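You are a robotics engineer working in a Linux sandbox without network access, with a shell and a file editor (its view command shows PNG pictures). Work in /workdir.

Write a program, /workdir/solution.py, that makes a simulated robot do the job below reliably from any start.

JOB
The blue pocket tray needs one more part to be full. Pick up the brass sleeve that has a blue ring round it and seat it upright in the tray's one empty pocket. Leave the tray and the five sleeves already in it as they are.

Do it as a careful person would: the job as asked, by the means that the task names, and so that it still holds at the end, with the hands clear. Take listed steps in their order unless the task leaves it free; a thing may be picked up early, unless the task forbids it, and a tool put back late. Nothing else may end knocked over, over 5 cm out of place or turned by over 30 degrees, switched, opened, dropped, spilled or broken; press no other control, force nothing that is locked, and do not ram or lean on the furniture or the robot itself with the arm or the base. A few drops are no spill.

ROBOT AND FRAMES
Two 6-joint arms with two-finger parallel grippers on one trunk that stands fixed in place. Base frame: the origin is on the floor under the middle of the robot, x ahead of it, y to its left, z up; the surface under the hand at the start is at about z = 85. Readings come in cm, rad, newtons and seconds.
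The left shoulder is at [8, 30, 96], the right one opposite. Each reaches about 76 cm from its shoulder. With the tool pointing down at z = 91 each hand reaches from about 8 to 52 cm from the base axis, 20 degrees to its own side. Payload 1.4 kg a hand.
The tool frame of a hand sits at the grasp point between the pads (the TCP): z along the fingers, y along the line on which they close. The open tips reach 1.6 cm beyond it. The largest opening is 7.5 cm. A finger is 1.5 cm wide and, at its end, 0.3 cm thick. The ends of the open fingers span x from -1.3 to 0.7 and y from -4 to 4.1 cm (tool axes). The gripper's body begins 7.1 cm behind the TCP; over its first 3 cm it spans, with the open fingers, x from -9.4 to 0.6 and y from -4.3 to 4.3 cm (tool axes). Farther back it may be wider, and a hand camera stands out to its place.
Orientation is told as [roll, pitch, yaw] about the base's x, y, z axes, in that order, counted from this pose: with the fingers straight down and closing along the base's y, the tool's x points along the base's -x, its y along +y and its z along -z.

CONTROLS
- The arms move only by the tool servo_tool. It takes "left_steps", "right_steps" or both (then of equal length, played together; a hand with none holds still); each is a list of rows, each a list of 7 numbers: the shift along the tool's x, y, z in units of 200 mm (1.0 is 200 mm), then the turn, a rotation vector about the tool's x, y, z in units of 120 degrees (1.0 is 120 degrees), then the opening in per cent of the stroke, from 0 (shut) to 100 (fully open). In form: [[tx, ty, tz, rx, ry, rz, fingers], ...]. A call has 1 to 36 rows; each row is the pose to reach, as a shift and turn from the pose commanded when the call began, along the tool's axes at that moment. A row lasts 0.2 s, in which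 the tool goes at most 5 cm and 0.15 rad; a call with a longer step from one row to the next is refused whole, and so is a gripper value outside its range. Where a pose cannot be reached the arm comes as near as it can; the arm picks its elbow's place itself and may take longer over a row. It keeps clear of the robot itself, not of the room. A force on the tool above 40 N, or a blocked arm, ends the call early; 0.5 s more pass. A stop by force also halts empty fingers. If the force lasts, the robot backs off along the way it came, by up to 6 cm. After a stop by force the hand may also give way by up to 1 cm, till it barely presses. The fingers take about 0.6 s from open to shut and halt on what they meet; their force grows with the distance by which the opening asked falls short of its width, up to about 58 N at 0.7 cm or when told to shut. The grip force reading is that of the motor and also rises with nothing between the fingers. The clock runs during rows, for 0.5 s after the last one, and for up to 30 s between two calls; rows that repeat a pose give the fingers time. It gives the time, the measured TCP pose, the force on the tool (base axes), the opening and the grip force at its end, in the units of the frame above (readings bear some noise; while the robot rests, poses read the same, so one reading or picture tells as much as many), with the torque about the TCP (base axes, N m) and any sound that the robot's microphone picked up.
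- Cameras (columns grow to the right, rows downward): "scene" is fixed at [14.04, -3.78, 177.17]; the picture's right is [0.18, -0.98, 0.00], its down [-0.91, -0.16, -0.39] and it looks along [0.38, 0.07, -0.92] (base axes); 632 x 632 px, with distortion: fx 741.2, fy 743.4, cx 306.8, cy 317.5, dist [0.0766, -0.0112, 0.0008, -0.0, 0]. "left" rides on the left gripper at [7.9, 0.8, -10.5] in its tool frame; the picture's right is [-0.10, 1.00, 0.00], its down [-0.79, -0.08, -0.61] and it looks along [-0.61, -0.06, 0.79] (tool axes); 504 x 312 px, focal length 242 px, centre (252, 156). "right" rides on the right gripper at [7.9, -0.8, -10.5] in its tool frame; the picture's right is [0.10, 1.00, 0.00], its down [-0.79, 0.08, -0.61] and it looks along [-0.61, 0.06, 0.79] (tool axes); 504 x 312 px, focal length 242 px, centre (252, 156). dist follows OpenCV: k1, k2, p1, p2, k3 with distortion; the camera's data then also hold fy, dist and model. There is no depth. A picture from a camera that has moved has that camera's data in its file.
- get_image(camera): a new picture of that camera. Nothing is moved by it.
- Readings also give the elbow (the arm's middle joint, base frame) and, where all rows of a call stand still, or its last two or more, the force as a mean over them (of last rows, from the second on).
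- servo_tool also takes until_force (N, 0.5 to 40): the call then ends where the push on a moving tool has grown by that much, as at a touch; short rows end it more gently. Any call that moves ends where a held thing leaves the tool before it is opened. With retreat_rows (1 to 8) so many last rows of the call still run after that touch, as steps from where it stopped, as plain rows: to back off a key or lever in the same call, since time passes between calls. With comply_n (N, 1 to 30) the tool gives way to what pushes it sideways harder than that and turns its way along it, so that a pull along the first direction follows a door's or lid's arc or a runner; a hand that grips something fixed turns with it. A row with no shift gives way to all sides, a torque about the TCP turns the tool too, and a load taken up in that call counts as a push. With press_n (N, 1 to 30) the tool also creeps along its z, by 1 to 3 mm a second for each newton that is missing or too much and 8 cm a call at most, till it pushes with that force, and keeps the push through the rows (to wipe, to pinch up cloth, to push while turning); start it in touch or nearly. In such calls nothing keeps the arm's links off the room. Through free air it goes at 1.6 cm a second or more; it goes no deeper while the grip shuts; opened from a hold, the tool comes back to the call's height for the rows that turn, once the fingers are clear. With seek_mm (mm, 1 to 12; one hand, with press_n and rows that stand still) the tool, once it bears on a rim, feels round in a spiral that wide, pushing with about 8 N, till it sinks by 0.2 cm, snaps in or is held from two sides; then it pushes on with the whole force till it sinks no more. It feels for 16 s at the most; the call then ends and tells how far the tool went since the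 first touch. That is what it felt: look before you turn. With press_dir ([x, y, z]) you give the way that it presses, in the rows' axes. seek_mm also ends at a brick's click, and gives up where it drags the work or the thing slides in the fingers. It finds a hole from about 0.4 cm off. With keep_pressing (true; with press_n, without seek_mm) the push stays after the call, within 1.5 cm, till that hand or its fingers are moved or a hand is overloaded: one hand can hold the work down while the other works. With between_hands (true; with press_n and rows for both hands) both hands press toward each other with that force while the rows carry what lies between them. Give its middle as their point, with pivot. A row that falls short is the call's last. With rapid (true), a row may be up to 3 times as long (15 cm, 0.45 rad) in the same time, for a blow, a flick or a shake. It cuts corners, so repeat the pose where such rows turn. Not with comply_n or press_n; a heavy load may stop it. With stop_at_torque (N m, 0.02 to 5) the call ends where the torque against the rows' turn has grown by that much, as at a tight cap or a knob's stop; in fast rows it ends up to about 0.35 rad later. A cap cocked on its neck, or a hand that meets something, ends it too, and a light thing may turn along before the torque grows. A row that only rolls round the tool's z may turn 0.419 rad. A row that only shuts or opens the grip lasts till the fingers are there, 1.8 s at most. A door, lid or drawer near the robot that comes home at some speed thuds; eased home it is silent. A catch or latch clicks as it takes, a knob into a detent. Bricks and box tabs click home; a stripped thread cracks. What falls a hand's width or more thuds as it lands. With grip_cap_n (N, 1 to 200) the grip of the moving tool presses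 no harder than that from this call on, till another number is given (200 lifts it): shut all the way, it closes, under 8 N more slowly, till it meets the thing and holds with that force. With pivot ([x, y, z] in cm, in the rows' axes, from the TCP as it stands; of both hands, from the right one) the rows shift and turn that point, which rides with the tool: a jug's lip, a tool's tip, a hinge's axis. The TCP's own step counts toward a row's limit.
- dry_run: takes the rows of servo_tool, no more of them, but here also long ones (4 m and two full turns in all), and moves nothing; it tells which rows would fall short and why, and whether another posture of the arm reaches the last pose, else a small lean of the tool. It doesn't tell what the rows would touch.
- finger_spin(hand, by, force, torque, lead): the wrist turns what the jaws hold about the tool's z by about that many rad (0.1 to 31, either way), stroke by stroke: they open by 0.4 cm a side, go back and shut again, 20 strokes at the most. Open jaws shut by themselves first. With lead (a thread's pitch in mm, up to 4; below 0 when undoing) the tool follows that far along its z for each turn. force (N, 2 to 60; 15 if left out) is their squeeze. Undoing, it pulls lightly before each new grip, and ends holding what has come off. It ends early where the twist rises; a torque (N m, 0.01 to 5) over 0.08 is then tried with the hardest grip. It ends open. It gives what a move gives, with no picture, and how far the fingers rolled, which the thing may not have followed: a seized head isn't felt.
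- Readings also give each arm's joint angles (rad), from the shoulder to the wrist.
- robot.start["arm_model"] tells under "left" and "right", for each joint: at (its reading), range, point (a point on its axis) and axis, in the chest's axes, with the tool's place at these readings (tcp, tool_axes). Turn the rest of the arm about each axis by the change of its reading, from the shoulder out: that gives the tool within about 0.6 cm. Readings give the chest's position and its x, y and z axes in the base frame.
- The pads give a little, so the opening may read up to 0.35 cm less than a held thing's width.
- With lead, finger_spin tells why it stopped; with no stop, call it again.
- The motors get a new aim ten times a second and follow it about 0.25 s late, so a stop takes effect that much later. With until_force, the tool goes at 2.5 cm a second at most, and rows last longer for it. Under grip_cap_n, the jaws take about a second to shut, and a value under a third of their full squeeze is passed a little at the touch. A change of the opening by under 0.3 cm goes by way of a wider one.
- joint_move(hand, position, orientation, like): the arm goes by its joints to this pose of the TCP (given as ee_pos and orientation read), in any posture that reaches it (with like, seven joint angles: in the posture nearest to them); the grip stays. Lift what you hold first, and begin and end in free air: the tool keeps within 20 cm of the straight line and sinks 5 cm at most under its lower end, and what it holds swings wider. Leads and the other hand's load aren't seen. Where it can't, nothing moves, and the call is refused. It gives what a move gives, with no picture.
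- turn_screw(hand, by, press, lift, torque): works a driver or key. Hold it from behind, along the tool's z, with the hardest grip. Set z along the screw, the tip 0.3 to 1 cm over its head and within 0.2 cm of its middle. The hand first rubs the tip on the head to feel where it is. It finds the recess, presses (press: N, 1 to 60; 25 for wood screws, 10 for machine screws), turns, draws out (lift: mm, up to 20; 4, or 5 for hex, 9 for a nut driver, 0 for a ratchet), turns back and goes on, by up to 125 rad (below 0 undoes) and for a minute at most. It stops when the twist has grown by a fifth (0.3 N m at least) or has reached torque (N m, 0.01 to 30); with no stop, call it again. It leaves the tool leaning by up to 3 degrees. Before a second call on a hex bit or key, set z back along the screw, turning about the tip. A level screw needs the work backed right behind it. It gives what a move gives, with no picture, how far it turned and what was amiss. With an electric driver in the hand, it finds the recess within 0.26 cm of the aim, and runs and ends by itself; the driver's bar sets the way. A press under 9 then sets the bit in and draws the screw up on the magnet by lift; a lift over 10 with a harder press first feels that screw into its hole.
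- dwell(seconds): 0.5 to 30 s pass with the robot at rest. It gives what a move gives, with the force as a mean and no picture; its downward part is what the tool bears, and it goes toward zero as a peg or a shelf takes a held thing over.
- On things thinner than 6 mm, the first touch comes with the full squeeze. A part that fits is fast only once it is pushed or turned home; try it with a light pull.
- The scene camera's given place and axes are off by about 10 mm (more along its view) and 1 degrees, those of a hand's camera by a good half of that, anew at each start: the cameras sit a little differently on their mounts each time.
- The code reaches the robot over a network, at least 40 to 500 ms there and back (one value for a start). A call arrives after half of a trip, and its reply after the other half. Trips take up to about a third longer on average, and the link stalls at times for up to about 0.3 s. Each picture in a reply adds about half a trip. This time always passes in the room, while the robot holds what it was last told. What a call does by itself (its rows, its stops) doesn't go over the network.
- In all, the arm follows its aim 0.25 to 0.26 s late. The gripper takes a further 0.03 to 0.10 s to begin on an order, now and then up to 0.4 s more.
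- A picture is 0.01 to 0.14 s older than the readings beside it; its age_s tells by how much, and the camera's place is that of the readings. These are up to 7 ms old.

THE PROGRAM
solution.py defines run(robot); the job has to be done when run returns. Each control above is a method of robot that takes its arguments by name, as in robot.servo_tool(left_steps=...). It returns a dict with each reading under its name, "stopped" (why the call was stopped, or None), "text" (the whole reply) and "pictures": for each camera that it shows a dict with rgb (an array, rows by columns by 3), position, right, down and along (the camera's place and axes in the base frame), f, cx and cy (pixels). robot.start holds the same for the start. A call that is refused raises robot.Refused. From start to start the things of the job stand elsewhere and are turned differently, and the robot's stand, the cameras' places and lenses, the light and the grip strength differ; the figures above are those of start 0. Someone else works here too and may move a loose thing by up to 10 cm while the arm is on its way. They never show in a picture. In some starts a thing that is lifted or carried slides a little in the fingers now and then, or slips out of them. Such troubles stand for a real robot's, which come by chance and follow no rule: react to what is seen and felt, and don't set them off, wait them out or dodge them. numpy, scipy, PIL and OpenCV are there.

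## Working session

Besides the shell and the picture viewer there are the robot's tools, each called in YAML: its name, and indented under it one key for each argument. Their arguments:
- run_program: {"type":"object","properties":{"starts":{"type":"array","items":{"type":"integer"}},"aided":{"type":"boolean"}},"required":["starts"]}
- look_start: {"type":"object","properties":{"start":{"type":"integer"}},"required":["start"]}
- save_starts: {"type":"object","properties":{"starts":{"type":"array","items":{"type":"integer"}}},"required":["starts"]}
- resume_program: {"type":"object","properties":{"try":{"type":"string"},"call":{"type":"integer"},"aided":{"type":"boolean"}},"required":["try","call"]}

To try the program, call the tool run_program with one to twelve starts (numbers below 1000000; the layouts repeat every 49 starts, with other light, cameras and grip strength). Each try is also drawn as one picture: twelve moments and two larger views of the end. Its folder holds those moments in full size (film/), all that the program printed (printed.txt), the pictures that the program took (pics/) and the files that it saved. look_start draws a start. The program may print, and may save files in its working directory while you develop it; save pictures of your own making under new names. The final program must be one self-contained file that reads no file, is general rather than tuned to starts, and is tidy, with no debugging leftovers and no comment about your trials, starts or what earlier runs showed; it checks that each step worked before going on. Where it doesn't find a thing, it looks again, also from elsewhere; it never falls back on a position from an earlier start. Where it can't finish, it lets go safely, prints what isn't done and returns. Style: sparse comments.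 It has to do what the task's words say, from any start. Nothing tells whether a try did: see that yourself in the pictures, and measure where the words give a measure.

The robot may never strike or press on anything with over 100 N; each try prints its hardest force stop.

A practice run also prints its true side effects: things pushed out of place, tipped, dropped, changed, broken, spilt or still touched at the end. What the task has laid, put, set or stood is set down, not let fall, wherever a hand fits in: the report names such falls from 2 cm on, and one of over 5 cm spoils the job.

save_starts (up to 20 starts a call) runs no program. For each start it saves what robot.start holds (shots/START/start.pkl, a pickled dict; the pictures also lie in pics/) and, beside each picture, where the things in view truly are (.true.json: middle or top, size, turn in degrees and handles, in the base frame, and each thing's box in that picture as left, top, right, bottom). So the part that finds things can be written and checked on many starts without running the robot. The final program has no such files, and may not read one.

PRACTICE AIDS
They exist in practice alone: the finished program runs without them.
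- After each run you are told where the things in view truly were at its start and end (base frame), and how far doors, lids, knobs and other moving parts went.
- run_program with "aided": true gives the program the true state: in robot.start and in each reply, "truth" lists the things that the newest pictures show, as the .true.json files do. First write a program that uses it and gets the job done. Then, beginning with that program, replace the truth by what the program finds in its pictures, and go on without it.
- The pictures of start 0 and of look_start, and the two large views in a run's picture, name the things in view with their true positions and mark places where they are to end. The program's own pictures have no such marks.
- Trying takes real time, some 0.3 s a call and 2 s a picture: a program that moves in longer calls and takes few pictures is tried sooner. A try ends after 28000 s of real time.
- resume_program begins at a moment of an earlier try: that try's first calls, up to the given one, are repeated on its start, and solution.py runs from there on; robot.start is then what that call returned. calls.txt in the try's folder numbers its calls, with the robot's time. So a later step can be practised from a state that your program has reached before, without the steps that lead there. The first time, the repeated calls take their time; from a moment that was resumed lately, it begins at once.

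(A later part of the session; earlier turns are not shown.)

```bash
cd /workdir; cat dev/p2_vision.py dev/p3_models.py dev/p4_find.py
```

```text
class View:
    """A picture with its camera pose, colour maps and edge-direction maps."""

    def __init__(self, picture, pose=None):
        self.position, self.axes = pose or camera_pose(picture)
        self.focal = np.array([picture['f'], picture.get('fy', picture['f'])])
        self.centre = np.array([picture['cx'], picture['cy']]) - .5
        self.dist = picture.get('dist', [0, 0])
        rgb = blur(picture['rgb'].astype('f4'), 1) + 20
        light, blue = np.log(rgb.mean(2)), np.log(rgb[..., 2] / rgb[..., 0])
        light, blue = light - np.median(light), blue - np.median(blue)
        self.light, self.blue = light, blue
        self.colours = np.dstack([np.clip((blue - .2) / .12, -1, 1), np.clip(-blue / .2, -1, 1),
                                  np.clip((light - blur(light, 8)) / .35, -1, 1)])
        self.channels = np.dstack([rgb.mean(2) / blur(rgb.mean(2), 6), blue])
        slope = np.stack([cv2.Sobel(self.channels, -1, *d) / 8 for d in ((1, 0), (0, 1))], -1) @ [1, 1j]
        edges = (slope ** 2).sum(2) / ((np.abs(slope) ** 2).sum(2) + .02 ** 2)
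        self.edges = np.dstack([edges.real, edges.imag]).astype('f4')
        self.free = np.ones(blue.shape, 'f4')
        self.maps = {}

    def without(self, *bodies):
        """The same view with the outlines of these point sets masked."""
        view = copy.copy(self)
        view.free, view.maps = self.free.copy(), {}
        for points in bodies:
            hull = cv2.convexHull(np.clip(self.project(points), -2000, 2000).astype(np.int32))
            cv2.fillConvexPoly(view.free, hull, 0)
            cv2.polylines(view.free, [hull], True, 0, 5)
        return view

    def level(self, size):
        if size not in self.maps:
            free = self.free[..., None]
            self.maps[size] = np.pad(np.dstack([blur(self.edges * free, size) * max(1, size / 2),
                                                blur(self.colours * free, size / 2)]), [(1, 1), (1, 1), (0, 0)])
        return self.maps[size]

    def project(self, points):
        local = (points - self.position) @ self.axes
        xy = local[..., :2] / np.maximum(local[..., 2:], .5)
        r2 = np.minimum((xy ** 2).sum(-1, keepdims=True), 2)
        return xy * (1 + r2 * (self.dist[0] + r2 * self.dist[1])) * self.focal + self.centre

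    def ray(self, pixel):
        xy = (pixel - self.centre) / self.focal
        xy = xy / (1 + self.dist[0] * (xy ** 2).sum(-1, keepdims=True))
        return np.insert(xy, 2, 1, -1) @ self.axes.T

    def trace(self, edges):
        """Pixels and unit normals of edge samples (point, tangent)."""
        pixels = self.project(edges[..., 0, :])
        along = self.project(edges[..., 0, :] + .01 * edges[..., 1, :]) - pixels
        return pixels, unit(along[..., ::-1] * [1, -1] + 1e-9)

    def score(self, shape, t, R, size):
        """How well a shape matches at each of many poses."""
        maps = self.level(size)
        look = lambda uv: maps[np.clip(uv[..., 1] + 1.5, 0, len(maps) - 1).astype(int),
                               np.clip(uv[..., 0] + 1.5, 0, maps.shape[1] - 1).astype(int)]
        points, tangents, spots = (x @ np.swapaxes(R, -1, -2) for x in (*shape.edges.swapaxes(0, 1), shape.spots))
        pixels, normal = self.trace(np.stack(np.broadcast_arrays(points + t[:, None], tangents), -2))
        x, y = normal[..., 0], normal[..., 1]
        found = look(pixels)
        score = (found[..., 0] * (x * x - y * y) + found[..., 1] * 2 * x * y).mean(1)
        return score + (look(self.project(spots + t[:, None]))[..., 2:] * shape.tints).sum((1, 2))

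    def tint(self, shape, pose):
        """How well the colours match where the shape is in view; 1 at best."""
        uv = self.project(world(pose, shape.spots)).astype('f4')[None]
        tints = shape.tints * cv2.remap(self.free, uv, None, cv2.INTER_NEAREST).T
        colours = cv2.remap(self.colours, uv, None, cv2.INTER_LINEAR)[0]
        return (colours * tints).sum() / max(np.abs(tints).sum(), .3 * np.abs(shape.tints).sum())

    def offsets(self, pixels, normals, reach):
        """Distance along each normal to the best edge nearby, and how clear that edge is."""
        steps = np.arange(-reach - 1, reach + 1.1, .5)
        uv = (pixels[:, None] + steps[:, None] * normals[:, None]).astype('f4')
        profile = cv2.remap(self.channels, uv, None, cv2.INTER_LINEAR, borderMode=cv2.BORDER_REPLICATE)
        slope = np.linalg.norm(profile[:, 2:] - profile[:, :-2], axis=2)
        left, mid, right = slope[:, :-2], slope[:, 1:-1], slope[:, 2:]
        steps = steps[2:-2]
        way = cv2.remap(self.edges, uv[:, 2:-2], None, cv2.INTER_LINEAR) @ [1, 1j]
        clear = np.clip((way * (normals @ [1, -1j])[:, None] ** 2).real, 0, 1) * ((mid > left) & (mid >= right))
        best = np.arange(len(uv)), (clear * mid ** .3 * np.exp(-(steps / reach) ** 2)).argmax(1)
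        shift = (right - left)[best] / (2 * mid - left - right + 1e-6)[best] / 4
        seen = cv2.remap(self.free, uv, None, cv2.INTER_NEAREST).min(1)
        return steps[best[1]] + np.clip(shift, -.25, .25), clear[best] * seen, seen


def blur(image, size):
    return cv2.GaussianBlur(image, (0, 0), size)


def camera_pose(picture):
    axes = np.array([picture['right'], picture['down'], picture['along']]).T
    return np.array(picture['position']), Rot.from_matrix(axes).as_matrix()


def local(pose, points):
    return (points - pose[0]) @ pose[1]


def world(pose, points):
    return points @ pose[1].T + pose[0]


def relative(pose, other):
    return local(pose, other[0]), pose[1].T @ other[1]


def compose(pose, other):
    return world(pose, other[0]), pose[1] @ other[1]


def search(view, model, pose, spread, sizes=(6, 6, 6, 3, 3, 3, 1.5, 1.5, 1.5)):
    """Coarse-to-fine random search for the pose at which a model matches the picture."""
    random = np.random.default_rng(0)
    mean, cover = np.zeros(6), np.eye(6)
    for size in sizes:
        shape = model(local(moved(pose, spread @ mean), view.position))
        tries = np.vstack([mean, random.multivariate_normal(mean, cover, 300)])
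        change = tries @ spread.T
        score = view.score(shape, pose[0] + change[:, :3], Rot.from_rotvec(change[:, 3:]).as_matrix() @ pose[1], size)
        best = tries[np.argsort(.004 * (tries ** 2).sum(1) - score)[:24]]
        mean, cover = best[:10].mean(0), np.cov(best.T) + .15 * cover
    return moved(pose, spread @ mean)


def moved(pose, change):
    return pose[0] + change[:3], turn(change[3:]) @ pose[1]


def refine(view, model, pose, spread, guess=None):
    """Least-squares fit of a model's edges; gives the pose and the share of its edges that were found."""
    guess = guess or pose
    stiff = np.linalg.inv(spread @ spread.T)
    for reach in (5, 5, 4, 3, 3, 2, 2):
        edges = model(local(pose, view.position)).edges @ pose[1].T
        lever = edges[:, 0].copy()
        edges[:, 0] += pose[0]
        pixels, normals = view.trace(edges)
        offset, clear, seen = view.offsets(pixels, normals, reach)
        J = np.stack([((view.project(edges[:, 0] + .01 * e) - pixels) * normals).sum(1) * 100 for e in np.eye(3)], 1)
        J = np.hstack([J, np.cross(lever, J)])
        drift = np.r_[pose[0] - guess[0], rotvec(pose[1] @ guess[1].T)]
        step = np.zeros(6)
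        for _ in range(3):
            weight = clear / (1 + ((offset - J @ step) / (.3 * reach)) ** 2) / 2
            step = np.linalg.solve(J.T * weight @ J + stiff, J.T @ (weight * offset) - stiff @ drift)
        pose = moved(pose, step)
    return pose, ((clear > .3) & (np.abs(offset) < 1.5)).sum() / max(seen.sum(), .3 * len(seen))


def line(a, b, n):
    a, b = np.array(a, float), np.array(b, float)
    return np.stack([a + (np.arange(n)[:, None] + .5) / n * (b - a), np.tile(unit(b - a), (n, 1))], 1)


def arc(centre, radius, n, middle=0., half=np.pi):
    angle = middle + half * ((2 * np.arange(n) + 1) / n - 1)
    c, s, zero = np.cos(angle), np.sin(angle), np.zeros(n)
    return np.stack([centre + radius * np.c_[c, s, zero], np.c_[-s, c, zero]], 1)


class Shape:
    """Edge samples, and groups of spots that should be more or less blue, yellow and bright."""

    def __init__(self, edges, groups=(), shown=None):
        self.edges = np.vstack(edges)
        if shown:
            visible = shown(self.edges[:, 0])
            self.edges = self.edges[visible | ~visible.any()]
            groups = [(x[shown(x[:, 0])], tint) for x, tint in groups]
        groups = [(x[:, 0], tint) for x, tint in groups if len(x)]
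        self.spots = np.vstack([np.zeros((0, 3))] + [x for x, _ in groups])
        self.tints = np.vstack([np.zeros((0, 3))] + [np.tile(t, (len(x), 1)) / len(x) for x, t in groups])


BENCH = 85.
RADIUS, BORE, HEIGHT, BAND = 2.69, 1.92, 6.33, (4.76, 5.22)
FLOOR, WALL, POCKET, PITCH, PLATE, STOCK = .6, 1., (3.07, 3.6), (7.8, 7.5), (8.1, 11.45), (2.71, 6.6)
FINGER = np.array([[-4.74, 3.75, -4.17], [-.89, 3.75, 1.6], [.3, 3.75, 1.6], [.5, 3.99, 1.53],
                   [.75, 4.3, -1.47], [1.1, 5.55, -5.41], [.77, 5.79, -6.2], [.99, 3.75, -5.38]])
BLUE, YELLOW, BRIGHT = np.eye(3)


def fingers_model(eye):
    return Shape([line(FINGER[a] * [1, side, 1], FINGER[b] * [1, side, 1], n) for side in (1, -1)
                  for a, b, n in ((0, 1, 14), (1, 2, 3), (3, 4, 10), (4, 5, 14), (5, 6, 5), (2, 7, 8))])


def facing(eye, centre, radius):
    """Middle and half width of the part of an upright cylinder that faces the eye."""
    way = (eye - centre)[:2]
    return np.arctan2(way[1], way[0]), np.arccos(min(radius / np.linalg.norm(way), 1))


def looks_down(eye, point):
    return eye[2] - point[2] > .15 * np.linalg.norm(eye - point)


def tube(eye, foot, low, radius, high, n):
    middle, half = facing(eye, foot, radius)
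    top = foot + high * UP
    edges = [arc(top, radius, n, middle, np.pi if eye[2] > top[2] else half)]
    if looks_down(eye, top):
        edges.append(arc(top, BORE, n * 3 // 4))
    if half > .3:
        for angle in (middle - half, middle + half):
            side = foot + radius * np.array([np.cos(angle), np.sin(angle), 0])
            edges.append(line(side + low * UP, side + (high - .3) * UP, n * 3 // 4))
    return edges


def sleeve_model(eye, sunk=False):
    """The ringed sleeve, from the middle of its foot; a pocket's wall hides the foot of a sunk one."""
    middle, half = facing(eye, 0 * UP, RADIUS)
    around = lambda z, n=16: arc(z * UP, RADIUS, n, middle, .85 * half)
    body = np.vstack([around(z, 8) for z in (1.5, 2.8, BAND[0] - .6, BAND[1] + .6)])
    edges = tube(eye, 0 * UP, 1.5 if sunk else .2, RADIUS, HEIGHT, 32) + [around(z) for z in BAND]
    return Shape(edges + ([] if sunk else [around(0, 24)]),
                 [(around(np.mean(BAND)), .4 * BLUE), (body, .1 * YELLOW - .3 * BLUE)])


def hidden(eye, points, foot, radius, height):
    """Which points lie behind an upright cylinder."""
    way, start = eye - points, points - foot
    a, b = (way[:, :2] ** 2).sum(1), (way * start)[:, :2].sum(1)
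    root = np.sqrt(np.maximum(b * b - a * ((start[:, :2] ** 2).sum(1) - radius ** 2), 0))
    ends = np.sort((np.array([[0], [height]]) - start[:, 2]) / (way[:, 2] + 1e-9), 0)
    enter = np.maximum(np.maximum((-b - root) / a, ends[0]), 0)
    return (np.minimum((root - b) / a, ends[1]) - enter) * np.linalg.norm(way, axis=1) > .15


class Tray:
    """The tray, from the floor of its empty pocket, with x toward its other row."""

    def __init__(self, column):
        self.slots = np.array([[i * PITCH[0], (j - column) * PITCH[1], 0] for i in (0, 1) for j in (-1, 0, 1)])
        self.filled = self.slots[np.abs(self.slots).sum(1) > 0]
        self.middle = self.slots.mean(0)

    def outline(self, margin, z, n):
        corners = self.middle + np.array([[1, 1, 0], [-1, 1, 0], [-1, -1, 0], [1, -1, 0]]) * np.r_[np.add(PLATE, margin), 0]
        return np.vstack([line(corners[k - 1] + z * UP, corners[k] + z * UP, n) for k in range(4)])

    def __call__(self, eye):
        edges = [self.outline(0, 0, 24)]
        for slot in self.slots:
            n = 24 if slot.any() else 48
            edges += [arc(slot + WALL * UP, r, n) for r in POCKET]
            edges.append(arc(slot, POCKET[1], n // 2, *facing(eye, slot, POCKET[1])))
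        for slot in self.filled:
            edges += tube(eye, slot, WALL + .5, *STOCK, 20)
        rims = np.vstack([arc(slot + WALL * UP, np.mean(POCKET), 12) for slot in self.slots])
        empty = np.vstack([arc(WALL * UP, r, 8) for r in (1, 2, 3.2)])
        groups = [(np.vstack([rims, self.outline(-.5, 0, 10)]), .15 * BLUE), (empty, .1 * BLUE),
                  (self.outline(1.5, -FLOOR, 10), -.1 * BLUE)]
        if looks_down(eye, self.middle + STOCK[1] * UP):
            tops = np.vstack([arc(slot + STOCK[1] * UP, (RADIUS + BORE) / 2, 12) for slot in self.filled])
            bores = np.vstack([arc(slot + STOCK[1] * UP, 1.2, 6) for slot in self.filled])
            groups += [(tops, .1 * (BRIGHT - BLUE)), (bores, -.05 * (BRIGHT + BLUE))]
        else:
            flanks = np.vstack([arc(slot + z * UP, STOCK[0], 12) for slot in self.filled for z in (4, 5.5)])
            groups.append((flanks, .1 * (YELLOW - BLUE)))

        def shown(points):
            behind = [hidden(eye, points, slot, *STOCK) for slot in self.filled]
            behind += [hidden(eye, points, slot, POCKET[1], WALL) for slot in self.slots]
            return ~np.any(behind, 0)

        return Shape(edges, groups, shown)


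def leeway(lever, shift, swing, spin=0.):
    """Spread of a pose that is off by a shift, a swing about the camera and a spin about the vertical."""
    parts = np.zeros((6, 7))
    parts[:3, :3] = np.eye(3) * shift
    parts[:, 3:6] = swing * np.vstack([np.cross(np.eye(3), lever).T, np.eye(3)])
    parts[5, 6] = spin
    return np.linalg.cholesky(parts @ parts.T)


Fit = namedtuple('Fit', 'model pose share tint')


def fit(view, model, guess, shift, swing, spin=0.):
    spread = leeway(guess[0] - view.position, shift, swing, spin)
    pose, share = refine(view, model, search(view, model, guess, spread), spread, guess)
    return Fit(model, pose, share, view.tint(model(local(pose, view.position)), pose))


def best_fit(fits):
    good = [f for f in fits if f and f.share > .6 and f.tint > .5]
    return max(good, key=lambda f: f.share + f.tint, default=None)


def spun(angles):
    return Rot.from_rotvec(np.multiply.outer(angles, UP)).as_matrix()


def peaks(points, scores, apart, count):
    """Indices of the best points that lie apart from each other."""
    scores, best = scores.copy(), []
    while len(best) < count and np.isfinite(scores).any():
        best.append(scores.argmax())
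        scores[np.linalg.norm(points - points[best[-1]], axis=1) < apart] = -np.inf
    return best


def scan(view, shape, t, R, size):
    R = np.broadcast_to(R, (len(t), 3, 3))
    return np.concatenate([view.score(shape, t[k:k + 500], R[k:k + 500], size) for k in range(0, len(t), 500)])


def find_rims(view, level=BENCH):
    """Feet of what look like upright sleeves on the bench, and how clear each one is."""
    top = (HEIGHT + .5) * UP
    shape = Shape([arc(top, RADIUS, 20), arc(top, BORE, 16)],
                  [(arc(top, (RADIUS + BORE) / 2, 16), .5 * BRIGHT), (arc(top, 1.4, 10), -.3 * BRIGHT)])
    grid = np.mgrid[25:92:.45, -60:60:.45, level:level + 1].reshape(3, -1).T
    scores = scan(view, shape, grid, np.eye(3), 1.5)
    best = [k for k in peaks(grid, scores, 4, 20) if scores[k] > .5]
    return grid[best], scores[best]


def find_tray(view, rims, scores, swing):
    """The tray whose filled pockets best explain the rims."""
    turns, options = spun(np.radians(np.arange(0, 360, 4))), []
    for tray in map(Tray, (-1, 0, 1)):
        slots = np.vstack([0 * UP, tray.filled]) @ turns.swapaxes(1, 2)
        for rim in rims:
            for k in range(1, 6):
                places = slots + rim - slots[:, k:k + 1]
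                near = (np.exp(-((places[:, :, None] - rims) ** 2).sum(-1)) * scores).max(2)
                votes = near[:, 1:].sum(1) - near[:, 0]
                best = votes.argmax()
                options.append((votes[best], tray, (places[best, 0] + FLOOR * UP, turns[best])))
    marks = np.array([np.r_[t, 10 * R[:2, 0]] for _, _, (t, R) in options])
    return best_fit([fit(view, *options[k][1:], .6, swing, .03)
                     for k in peaks(marks, np.array([option[0] for option in options]), 3, 4)])


def track_tray(view, tray):
    """The tray at or around the place where it was last seen."""
    found = best_fit([fit(view, tray.model, tray.pose, .4, .02, .01)])
    if found and found.share > .8:
        return found
    t, R = tray.pose
    grid = np.mgrid[-12:12.1:1.2, -12:12.1:1.2, -1.2:1.3:1.2, -.2:.21:.2].reshape(4, -1).T
    places, turns = t + grid[:, :3], spun(grid[:, 3]) @ R
    scores = scan(view, tray.model(local(tray.pose, view.position)), places, turns, 6)
    guesses = [tray.pose] + [(places[k], turns[k]) for k in peaks(places, scores, 3, 3)]
    return best_fit([found] + [fit(view, tray.model, guess, .8, .04, .06) for guess in guesses])


def track_sleeve(view, guess, sunk=False):
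    """The ringed sleeve near a guess."""
    fits = []
    for shift, swing in ((.3, .03), (.8, .08)):
        fits.append(fit(view, partial(sleeve_model, sunk=sunk), guess, shift, swing))
        if fits[-1].share > .8 and fits[-1].tint > .5:
            break
    return best_fit(fits)


def find_sleeve(view, sunk=False):
    """The ringed sleeve, wherever a thin blue band shows at the height of one that stands on the bench."""
    model = partial(sleeve_model, sunk=sunk)
    band = cv2.morphologyEx(view.blue, cv2.MORPH_TOPHAT, np.ones((19, 1))) * (view.blue > .2) * view.free
    pixels = np.argwhere(band > .2)[:, ::-1]
    seeds = pixels[peaks(pixels, band[band > .2], 3, 400)]
    rays = np.multiply.outer(np.geomspace(7, 50, 24), view.ray(seeds)).reshape(-1, 3)
    feet = view.position + rays + RADIUS * unit(rays * [1, 1, 0]) - np.mean(BAND) * UP
    stands = lambda foot: np.abs(foot[..., 2] - BENCH) < 2 + .12 * np.linalg.norm(foot - view.position, axis=-1)
    feet, rays = feet[stands(feet)], rays[stands(feet)]
    if len(feet) == 0:
        return None
    eye = np.array([18., 0, view.position[2] - BENCH])
    scores = scan(view, model(eye), feet, spun(np.arctan2(-rays[:, 1], -rays[:, 0])), 3)
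    fits = [fit(view, model, (feet[k], np.eye(3)), .6, .05) for k in peaks(feet, scores, 3, 4)]
    return best_fit([f for f in fits if stands(f.pose[0]) and f.share + f.tint > 1.45])
```

```bash
cd /workdir; cat dev/summ.py; python3 dev/summ.py 025; grep -E "mv|==|!!" runs/025_start530/trace.txt | cut -c1-170
```

```text
import sys,glob,re
for d in sorted(sum([glob.glob(f'/workdir/runs/{a}*') for a in sys.argv[1:]],[])):
    T=open(d+'/trace.txt').read().split('\n')
    ev=[l.split()[1]+(l.split()[2][0] if l.split()[1]=='pick' else '') for l in T if l.startswith('==') and l.split()[1] in('pick','stage','seat','recover')]
    offs=[l for l in T if l.strip().startswith('off')]
    sh=[tuple(map(float,l.split()[-1].split('/'))) for l in T if re.search(r'track_\w+ \[',l)]
    w=[float(re.search(r' w ([\d.]+)',l).group(1)) for l in T if ' L1 ' in l]
    ms=[l.split()[-1] for l in T if 'mount' in l]
    print(d[14:],' '.join(ev),'| sights',len(offs),'| minshare %.2f tint %.2f'%(min(s[0] for s in sh),min(s[1] for s in sh)) if sh else '','| w',min(w,default=0),max(w,default=0),'| mount',ms[-1:],[l.strip()[:110] for l in T if '!!' in l or 'REFUSED' in l or 'Error' in l])
025_start498 pickr stage pickl seat | sights 7 | minshare 0.83 tint 0.61 | w 5.4 5.4 | mount ['0.91'] []
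025_start528 pickr stage pickl seat | sights 6 | minshare 0.79 tint 0.58 | w 5.3 5.36 | mount ['0.87'] []
025_start530 pickr stage pickl seat | sights 4 | minshare 0.81 tint 0.60 | w 5.39 5.39 | mount ['0.9'] []
025_start577 pickr stage pickl seat | sights 4 | minshare 0.84 tint 0.57 | w 5.33 5.33 | mount ['0.92'] []
== step
  mv l t5 [ 31.   31.5 101. ] tilt 29 err [-0.07  0.07 -0.01] rot 0.3 q3 2.04 w 7.51 L0 d0.078 skew [0. 0. 0.]
  mv r t10 [ 31.  -31.5 101. ] tilt 29 err [-0.01 -0.1   0.07] rot 0.2 q3 2.04 w 7.51 L0 d0.077 skew [0. 0. 0.]
== inspect left
  mv l t17 [47.99 15.73 98.89] tilt 22 err [-0.   -0.15 -0.08] rot 0.3 q3 1.14 w 7.51 L0 d0.070 skew [0. 0. 0.]
== search_sleeve left
  mv l t23 [ 31.   31.5 101. ] tilt 28 err [-0.06 -0.01  0.01] rot 0.3 q3 2.02 w 7.51 L0 d0.056 skew [ 0. -1. -0.]
  mv r t32 [ 61.42 -13.27  98.5 ] tilt 42 err [0.02 0.28 0.06] rot 0.5 q3 0.90 w 7.51 L0 d0.130 skew [0. 0. 0.]
== pick right 0.29323696346773265
  mv r t39 [70.12 -9.89 95.77] tilt 78 err [-0.18  0.05 -0.23] rot 0.4 q3 1.38 w 7.51 L0 d0.298 skew [-1.  6.  1.]
  mv r t40 [ 68.72 -10.06  96.83] tilt 79 err [-0.13  0.13 -0.45] rot 0.6 q3 1.48 w 7.51 L0 d0.321 skew [-1.  7.  1.]
  mv r t43 [71.33 -9.33 95.51] tilt 76 err [ 0.1  -0.23  0.47] rot 0.5 q3 1.23 w 7.51 L0 d0.319 skew [-1.  7.  1.]
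  mv r t44 [71.57 -9.59 95.31] tilt 75 err [0.03 0.08 0.31] rot 0.3 q3 1.21 w 7.51 L0 d0.309 skew [-1.  7.  1.]
  mv r t46 [73.61 -9.   94.55] tilt 75 err [-0.01 -0.    0.31] rot 0.6 q3 1.04 w 7.51 L0 d0.309 skew [-1.  7.  1.]
  mv r t48 [75.2  -8.47 93.89] tilt 75 err [-0.04  0.07  0.27] rot 0.4 q3 0.87 w 7.51 L0 d0.308 skew [-1.  7.  1.]
== stage right left
== slide [52.69 -1.5  88.43]
  mv r t54 [72.35 -9.26 94.11] tilt 75 err [0.4  0.01 0.09] rot 1.2 q3 1.16 w 5.42 L0 d0.303 skew [-1.  6.  1.]
  mv r t58 [61.93 -5.71 94.21] tilt 76 err [ 0.47 -0.59 -0.08] rot 1.6 q3 1.75 w 5.42 L0 d0.295 skew [-1.  6.  1.]
  mv r t63 [51.47 -2.25 94.13] tilt 76 err [ 0.45 -0.44 -0.07] rot 1.2 q3 2.14 w 5.42 L0 d0.289 skew [-1.  6.  1.]
  mv r t65 [51.92 -2.69 93.96] tilt 77 err [ 0.05 -0.15 -0.05] rot 0.1 q3 2.14 w 5.42 L0 d0.289 skew [-1.  6.  1.]
  mv r t69 [49.46 -4.27 97.98] tilt 77 err [ 0.02 -0.01 -0.24] rot 0.3 q3 2.20 w 7.51 L0 d0.288 skew [-1.  6.  1.]
== step
== inspect left
  mv r t74 [ 31.  -31.5 101. ] tilt 35 err [-0.03  0.01  0.23] rot 0.6 q3 2.13 w 7.51 L0 d0.205 skew [-1.  6.  1.]
  mv l t78 [48.43 16.39 98.8 ] tilt 21 err [-0.03  0.08  0.03] rot 0.4 q3 1.11 w 7.51 L0 d0.049 skew [ 0. -1. -0.]
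== search_sleeve left
  mv l t84 [ 31.   31.5 101. ] tilt 28 err [-0.08 -0.02  0.16] rot 0.2 q3 2.02 w 7.51 L0 d0.056 skew [ 0. -1. -0.]
  mv l t92 [46.49  2.39 98.5 ] tilt 28 err [ 0.02 -0.11 -0.13] rot 0.1 q3 1.04 w 7.51 L0 d0.069 skew [ 0. -1. -0.]
== pick left -0.5985599491615334
  mv l t94 [51.21 -1.07 94.54] tilt 38 err [ 0.01  0.16 -0.3 ] rot 0.4 q3 1.16 w 7.51 L0 d0.099 skew [-1. -1.  0.]
  mv l t96 [52.86 -2.11 92.22] tilt 38 err [ 0.13 -0.32  0.35] rot 0.6 q3 1.07 w 7.51 L0 d0.106 skew [-1. -1.  1.]
  mv l t98 [53.92 -3.02 90.54] tilt 38 err [0.1  0.1  0.18] rot 0.2 q3 1.01 w 7.51 L0 d0.106 skew [-1. -1.  1.]
  mv l t100 [54.87 -3.6  89.16] tilt 38 err [-0.15 -0.07  0.04] rot 0.3 q3 0.94 w 7.51 L0 d0.106 skew [-1. -1.  1.]
== lift [-0.92  0.64  0.  ]
  mv l t104 [53.82 -3.01 92.4 ] tilt 38 err [ 0.02  0.18 -0.4 ] rot 0.5 q3 0.95 w 5.39 L1 d0.106 skew [-1. -1.  1.]
== seat left
  mv l t110 [53.88 -1.26 99.05] tilt 38 err [-0.11 -0.07  0.03] rot 0.3 q3 0.63 w 5.39 L1 d0.111 skew [-1. -1.  1.]
  mv l t115 [55.27 16.61 99.05] tilt 38 err [ 0.09  0.07 -0.41] rot 0.4 q3 1.23 w 5.39 L1 d0.108 skew [-1. -1.  1.]
  mv l t118 [55.53 16.57 94.32] tilt 38 err [-0.1  -0.05  0.15] rot 0.5 q3 1.37 w 5.39 L1 d0.106 skew [-0. -0.  0.]
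  mv l t121 [55.47 16.3  91.42] tilt 37 err [-0.07  0.02  0.08] rot 0.2 q3 1.45 w 5.39 L1 d0.101 skew [-0. -1.  0.]
  mv l t123 [55.46 16.27 90.04] tilt 37 err [0.05 0.12 0.18] rot 0.2 q3 1.48 w 5.39 L1 d0.101 skew [-0. -1.  0.]
== set_down 0.47239984663336215 6.3
  mv l t126 [55.51 16.39 89.15] tilt 37 err [ 0.2  -0.13  0.59] rot 0.6 q3 1.49 w 5.39 L1 d0.104 skew [-0. -1.  0.]
  mv l t128 [55.71 16.26 89.64] tilt 38 err [-0.05  0.07 -0.01] rot 0.2 q3 1.50 w 5.39 L0 d0.104 skew [-0. -1.  0.]
  mv l t132 [54.04 16.31 94.37] tilt 38 err [-0.03 -0.01 -0.29] rot 0.2 q3 1.46 w 6.29 L0 d0.102 skew [-0. -1.  0.]
== step
== inspect left
  mv l t136 [48.66 16.18 98.89] tilt 21 err [ 0.06 -0.02 -0.1 ] rot 0.2 q3 1.10 w 7.51 L0 d0.063 skew [-0. -1.  0.]
  mv l t141 [ 31.   31.5 101. ] tilt 27 err [-0.22  0.02  0.13] rot 0.2 q3 2.02 w 7.51 L0 d0.055 skew [ 0. -1. -0.]
```

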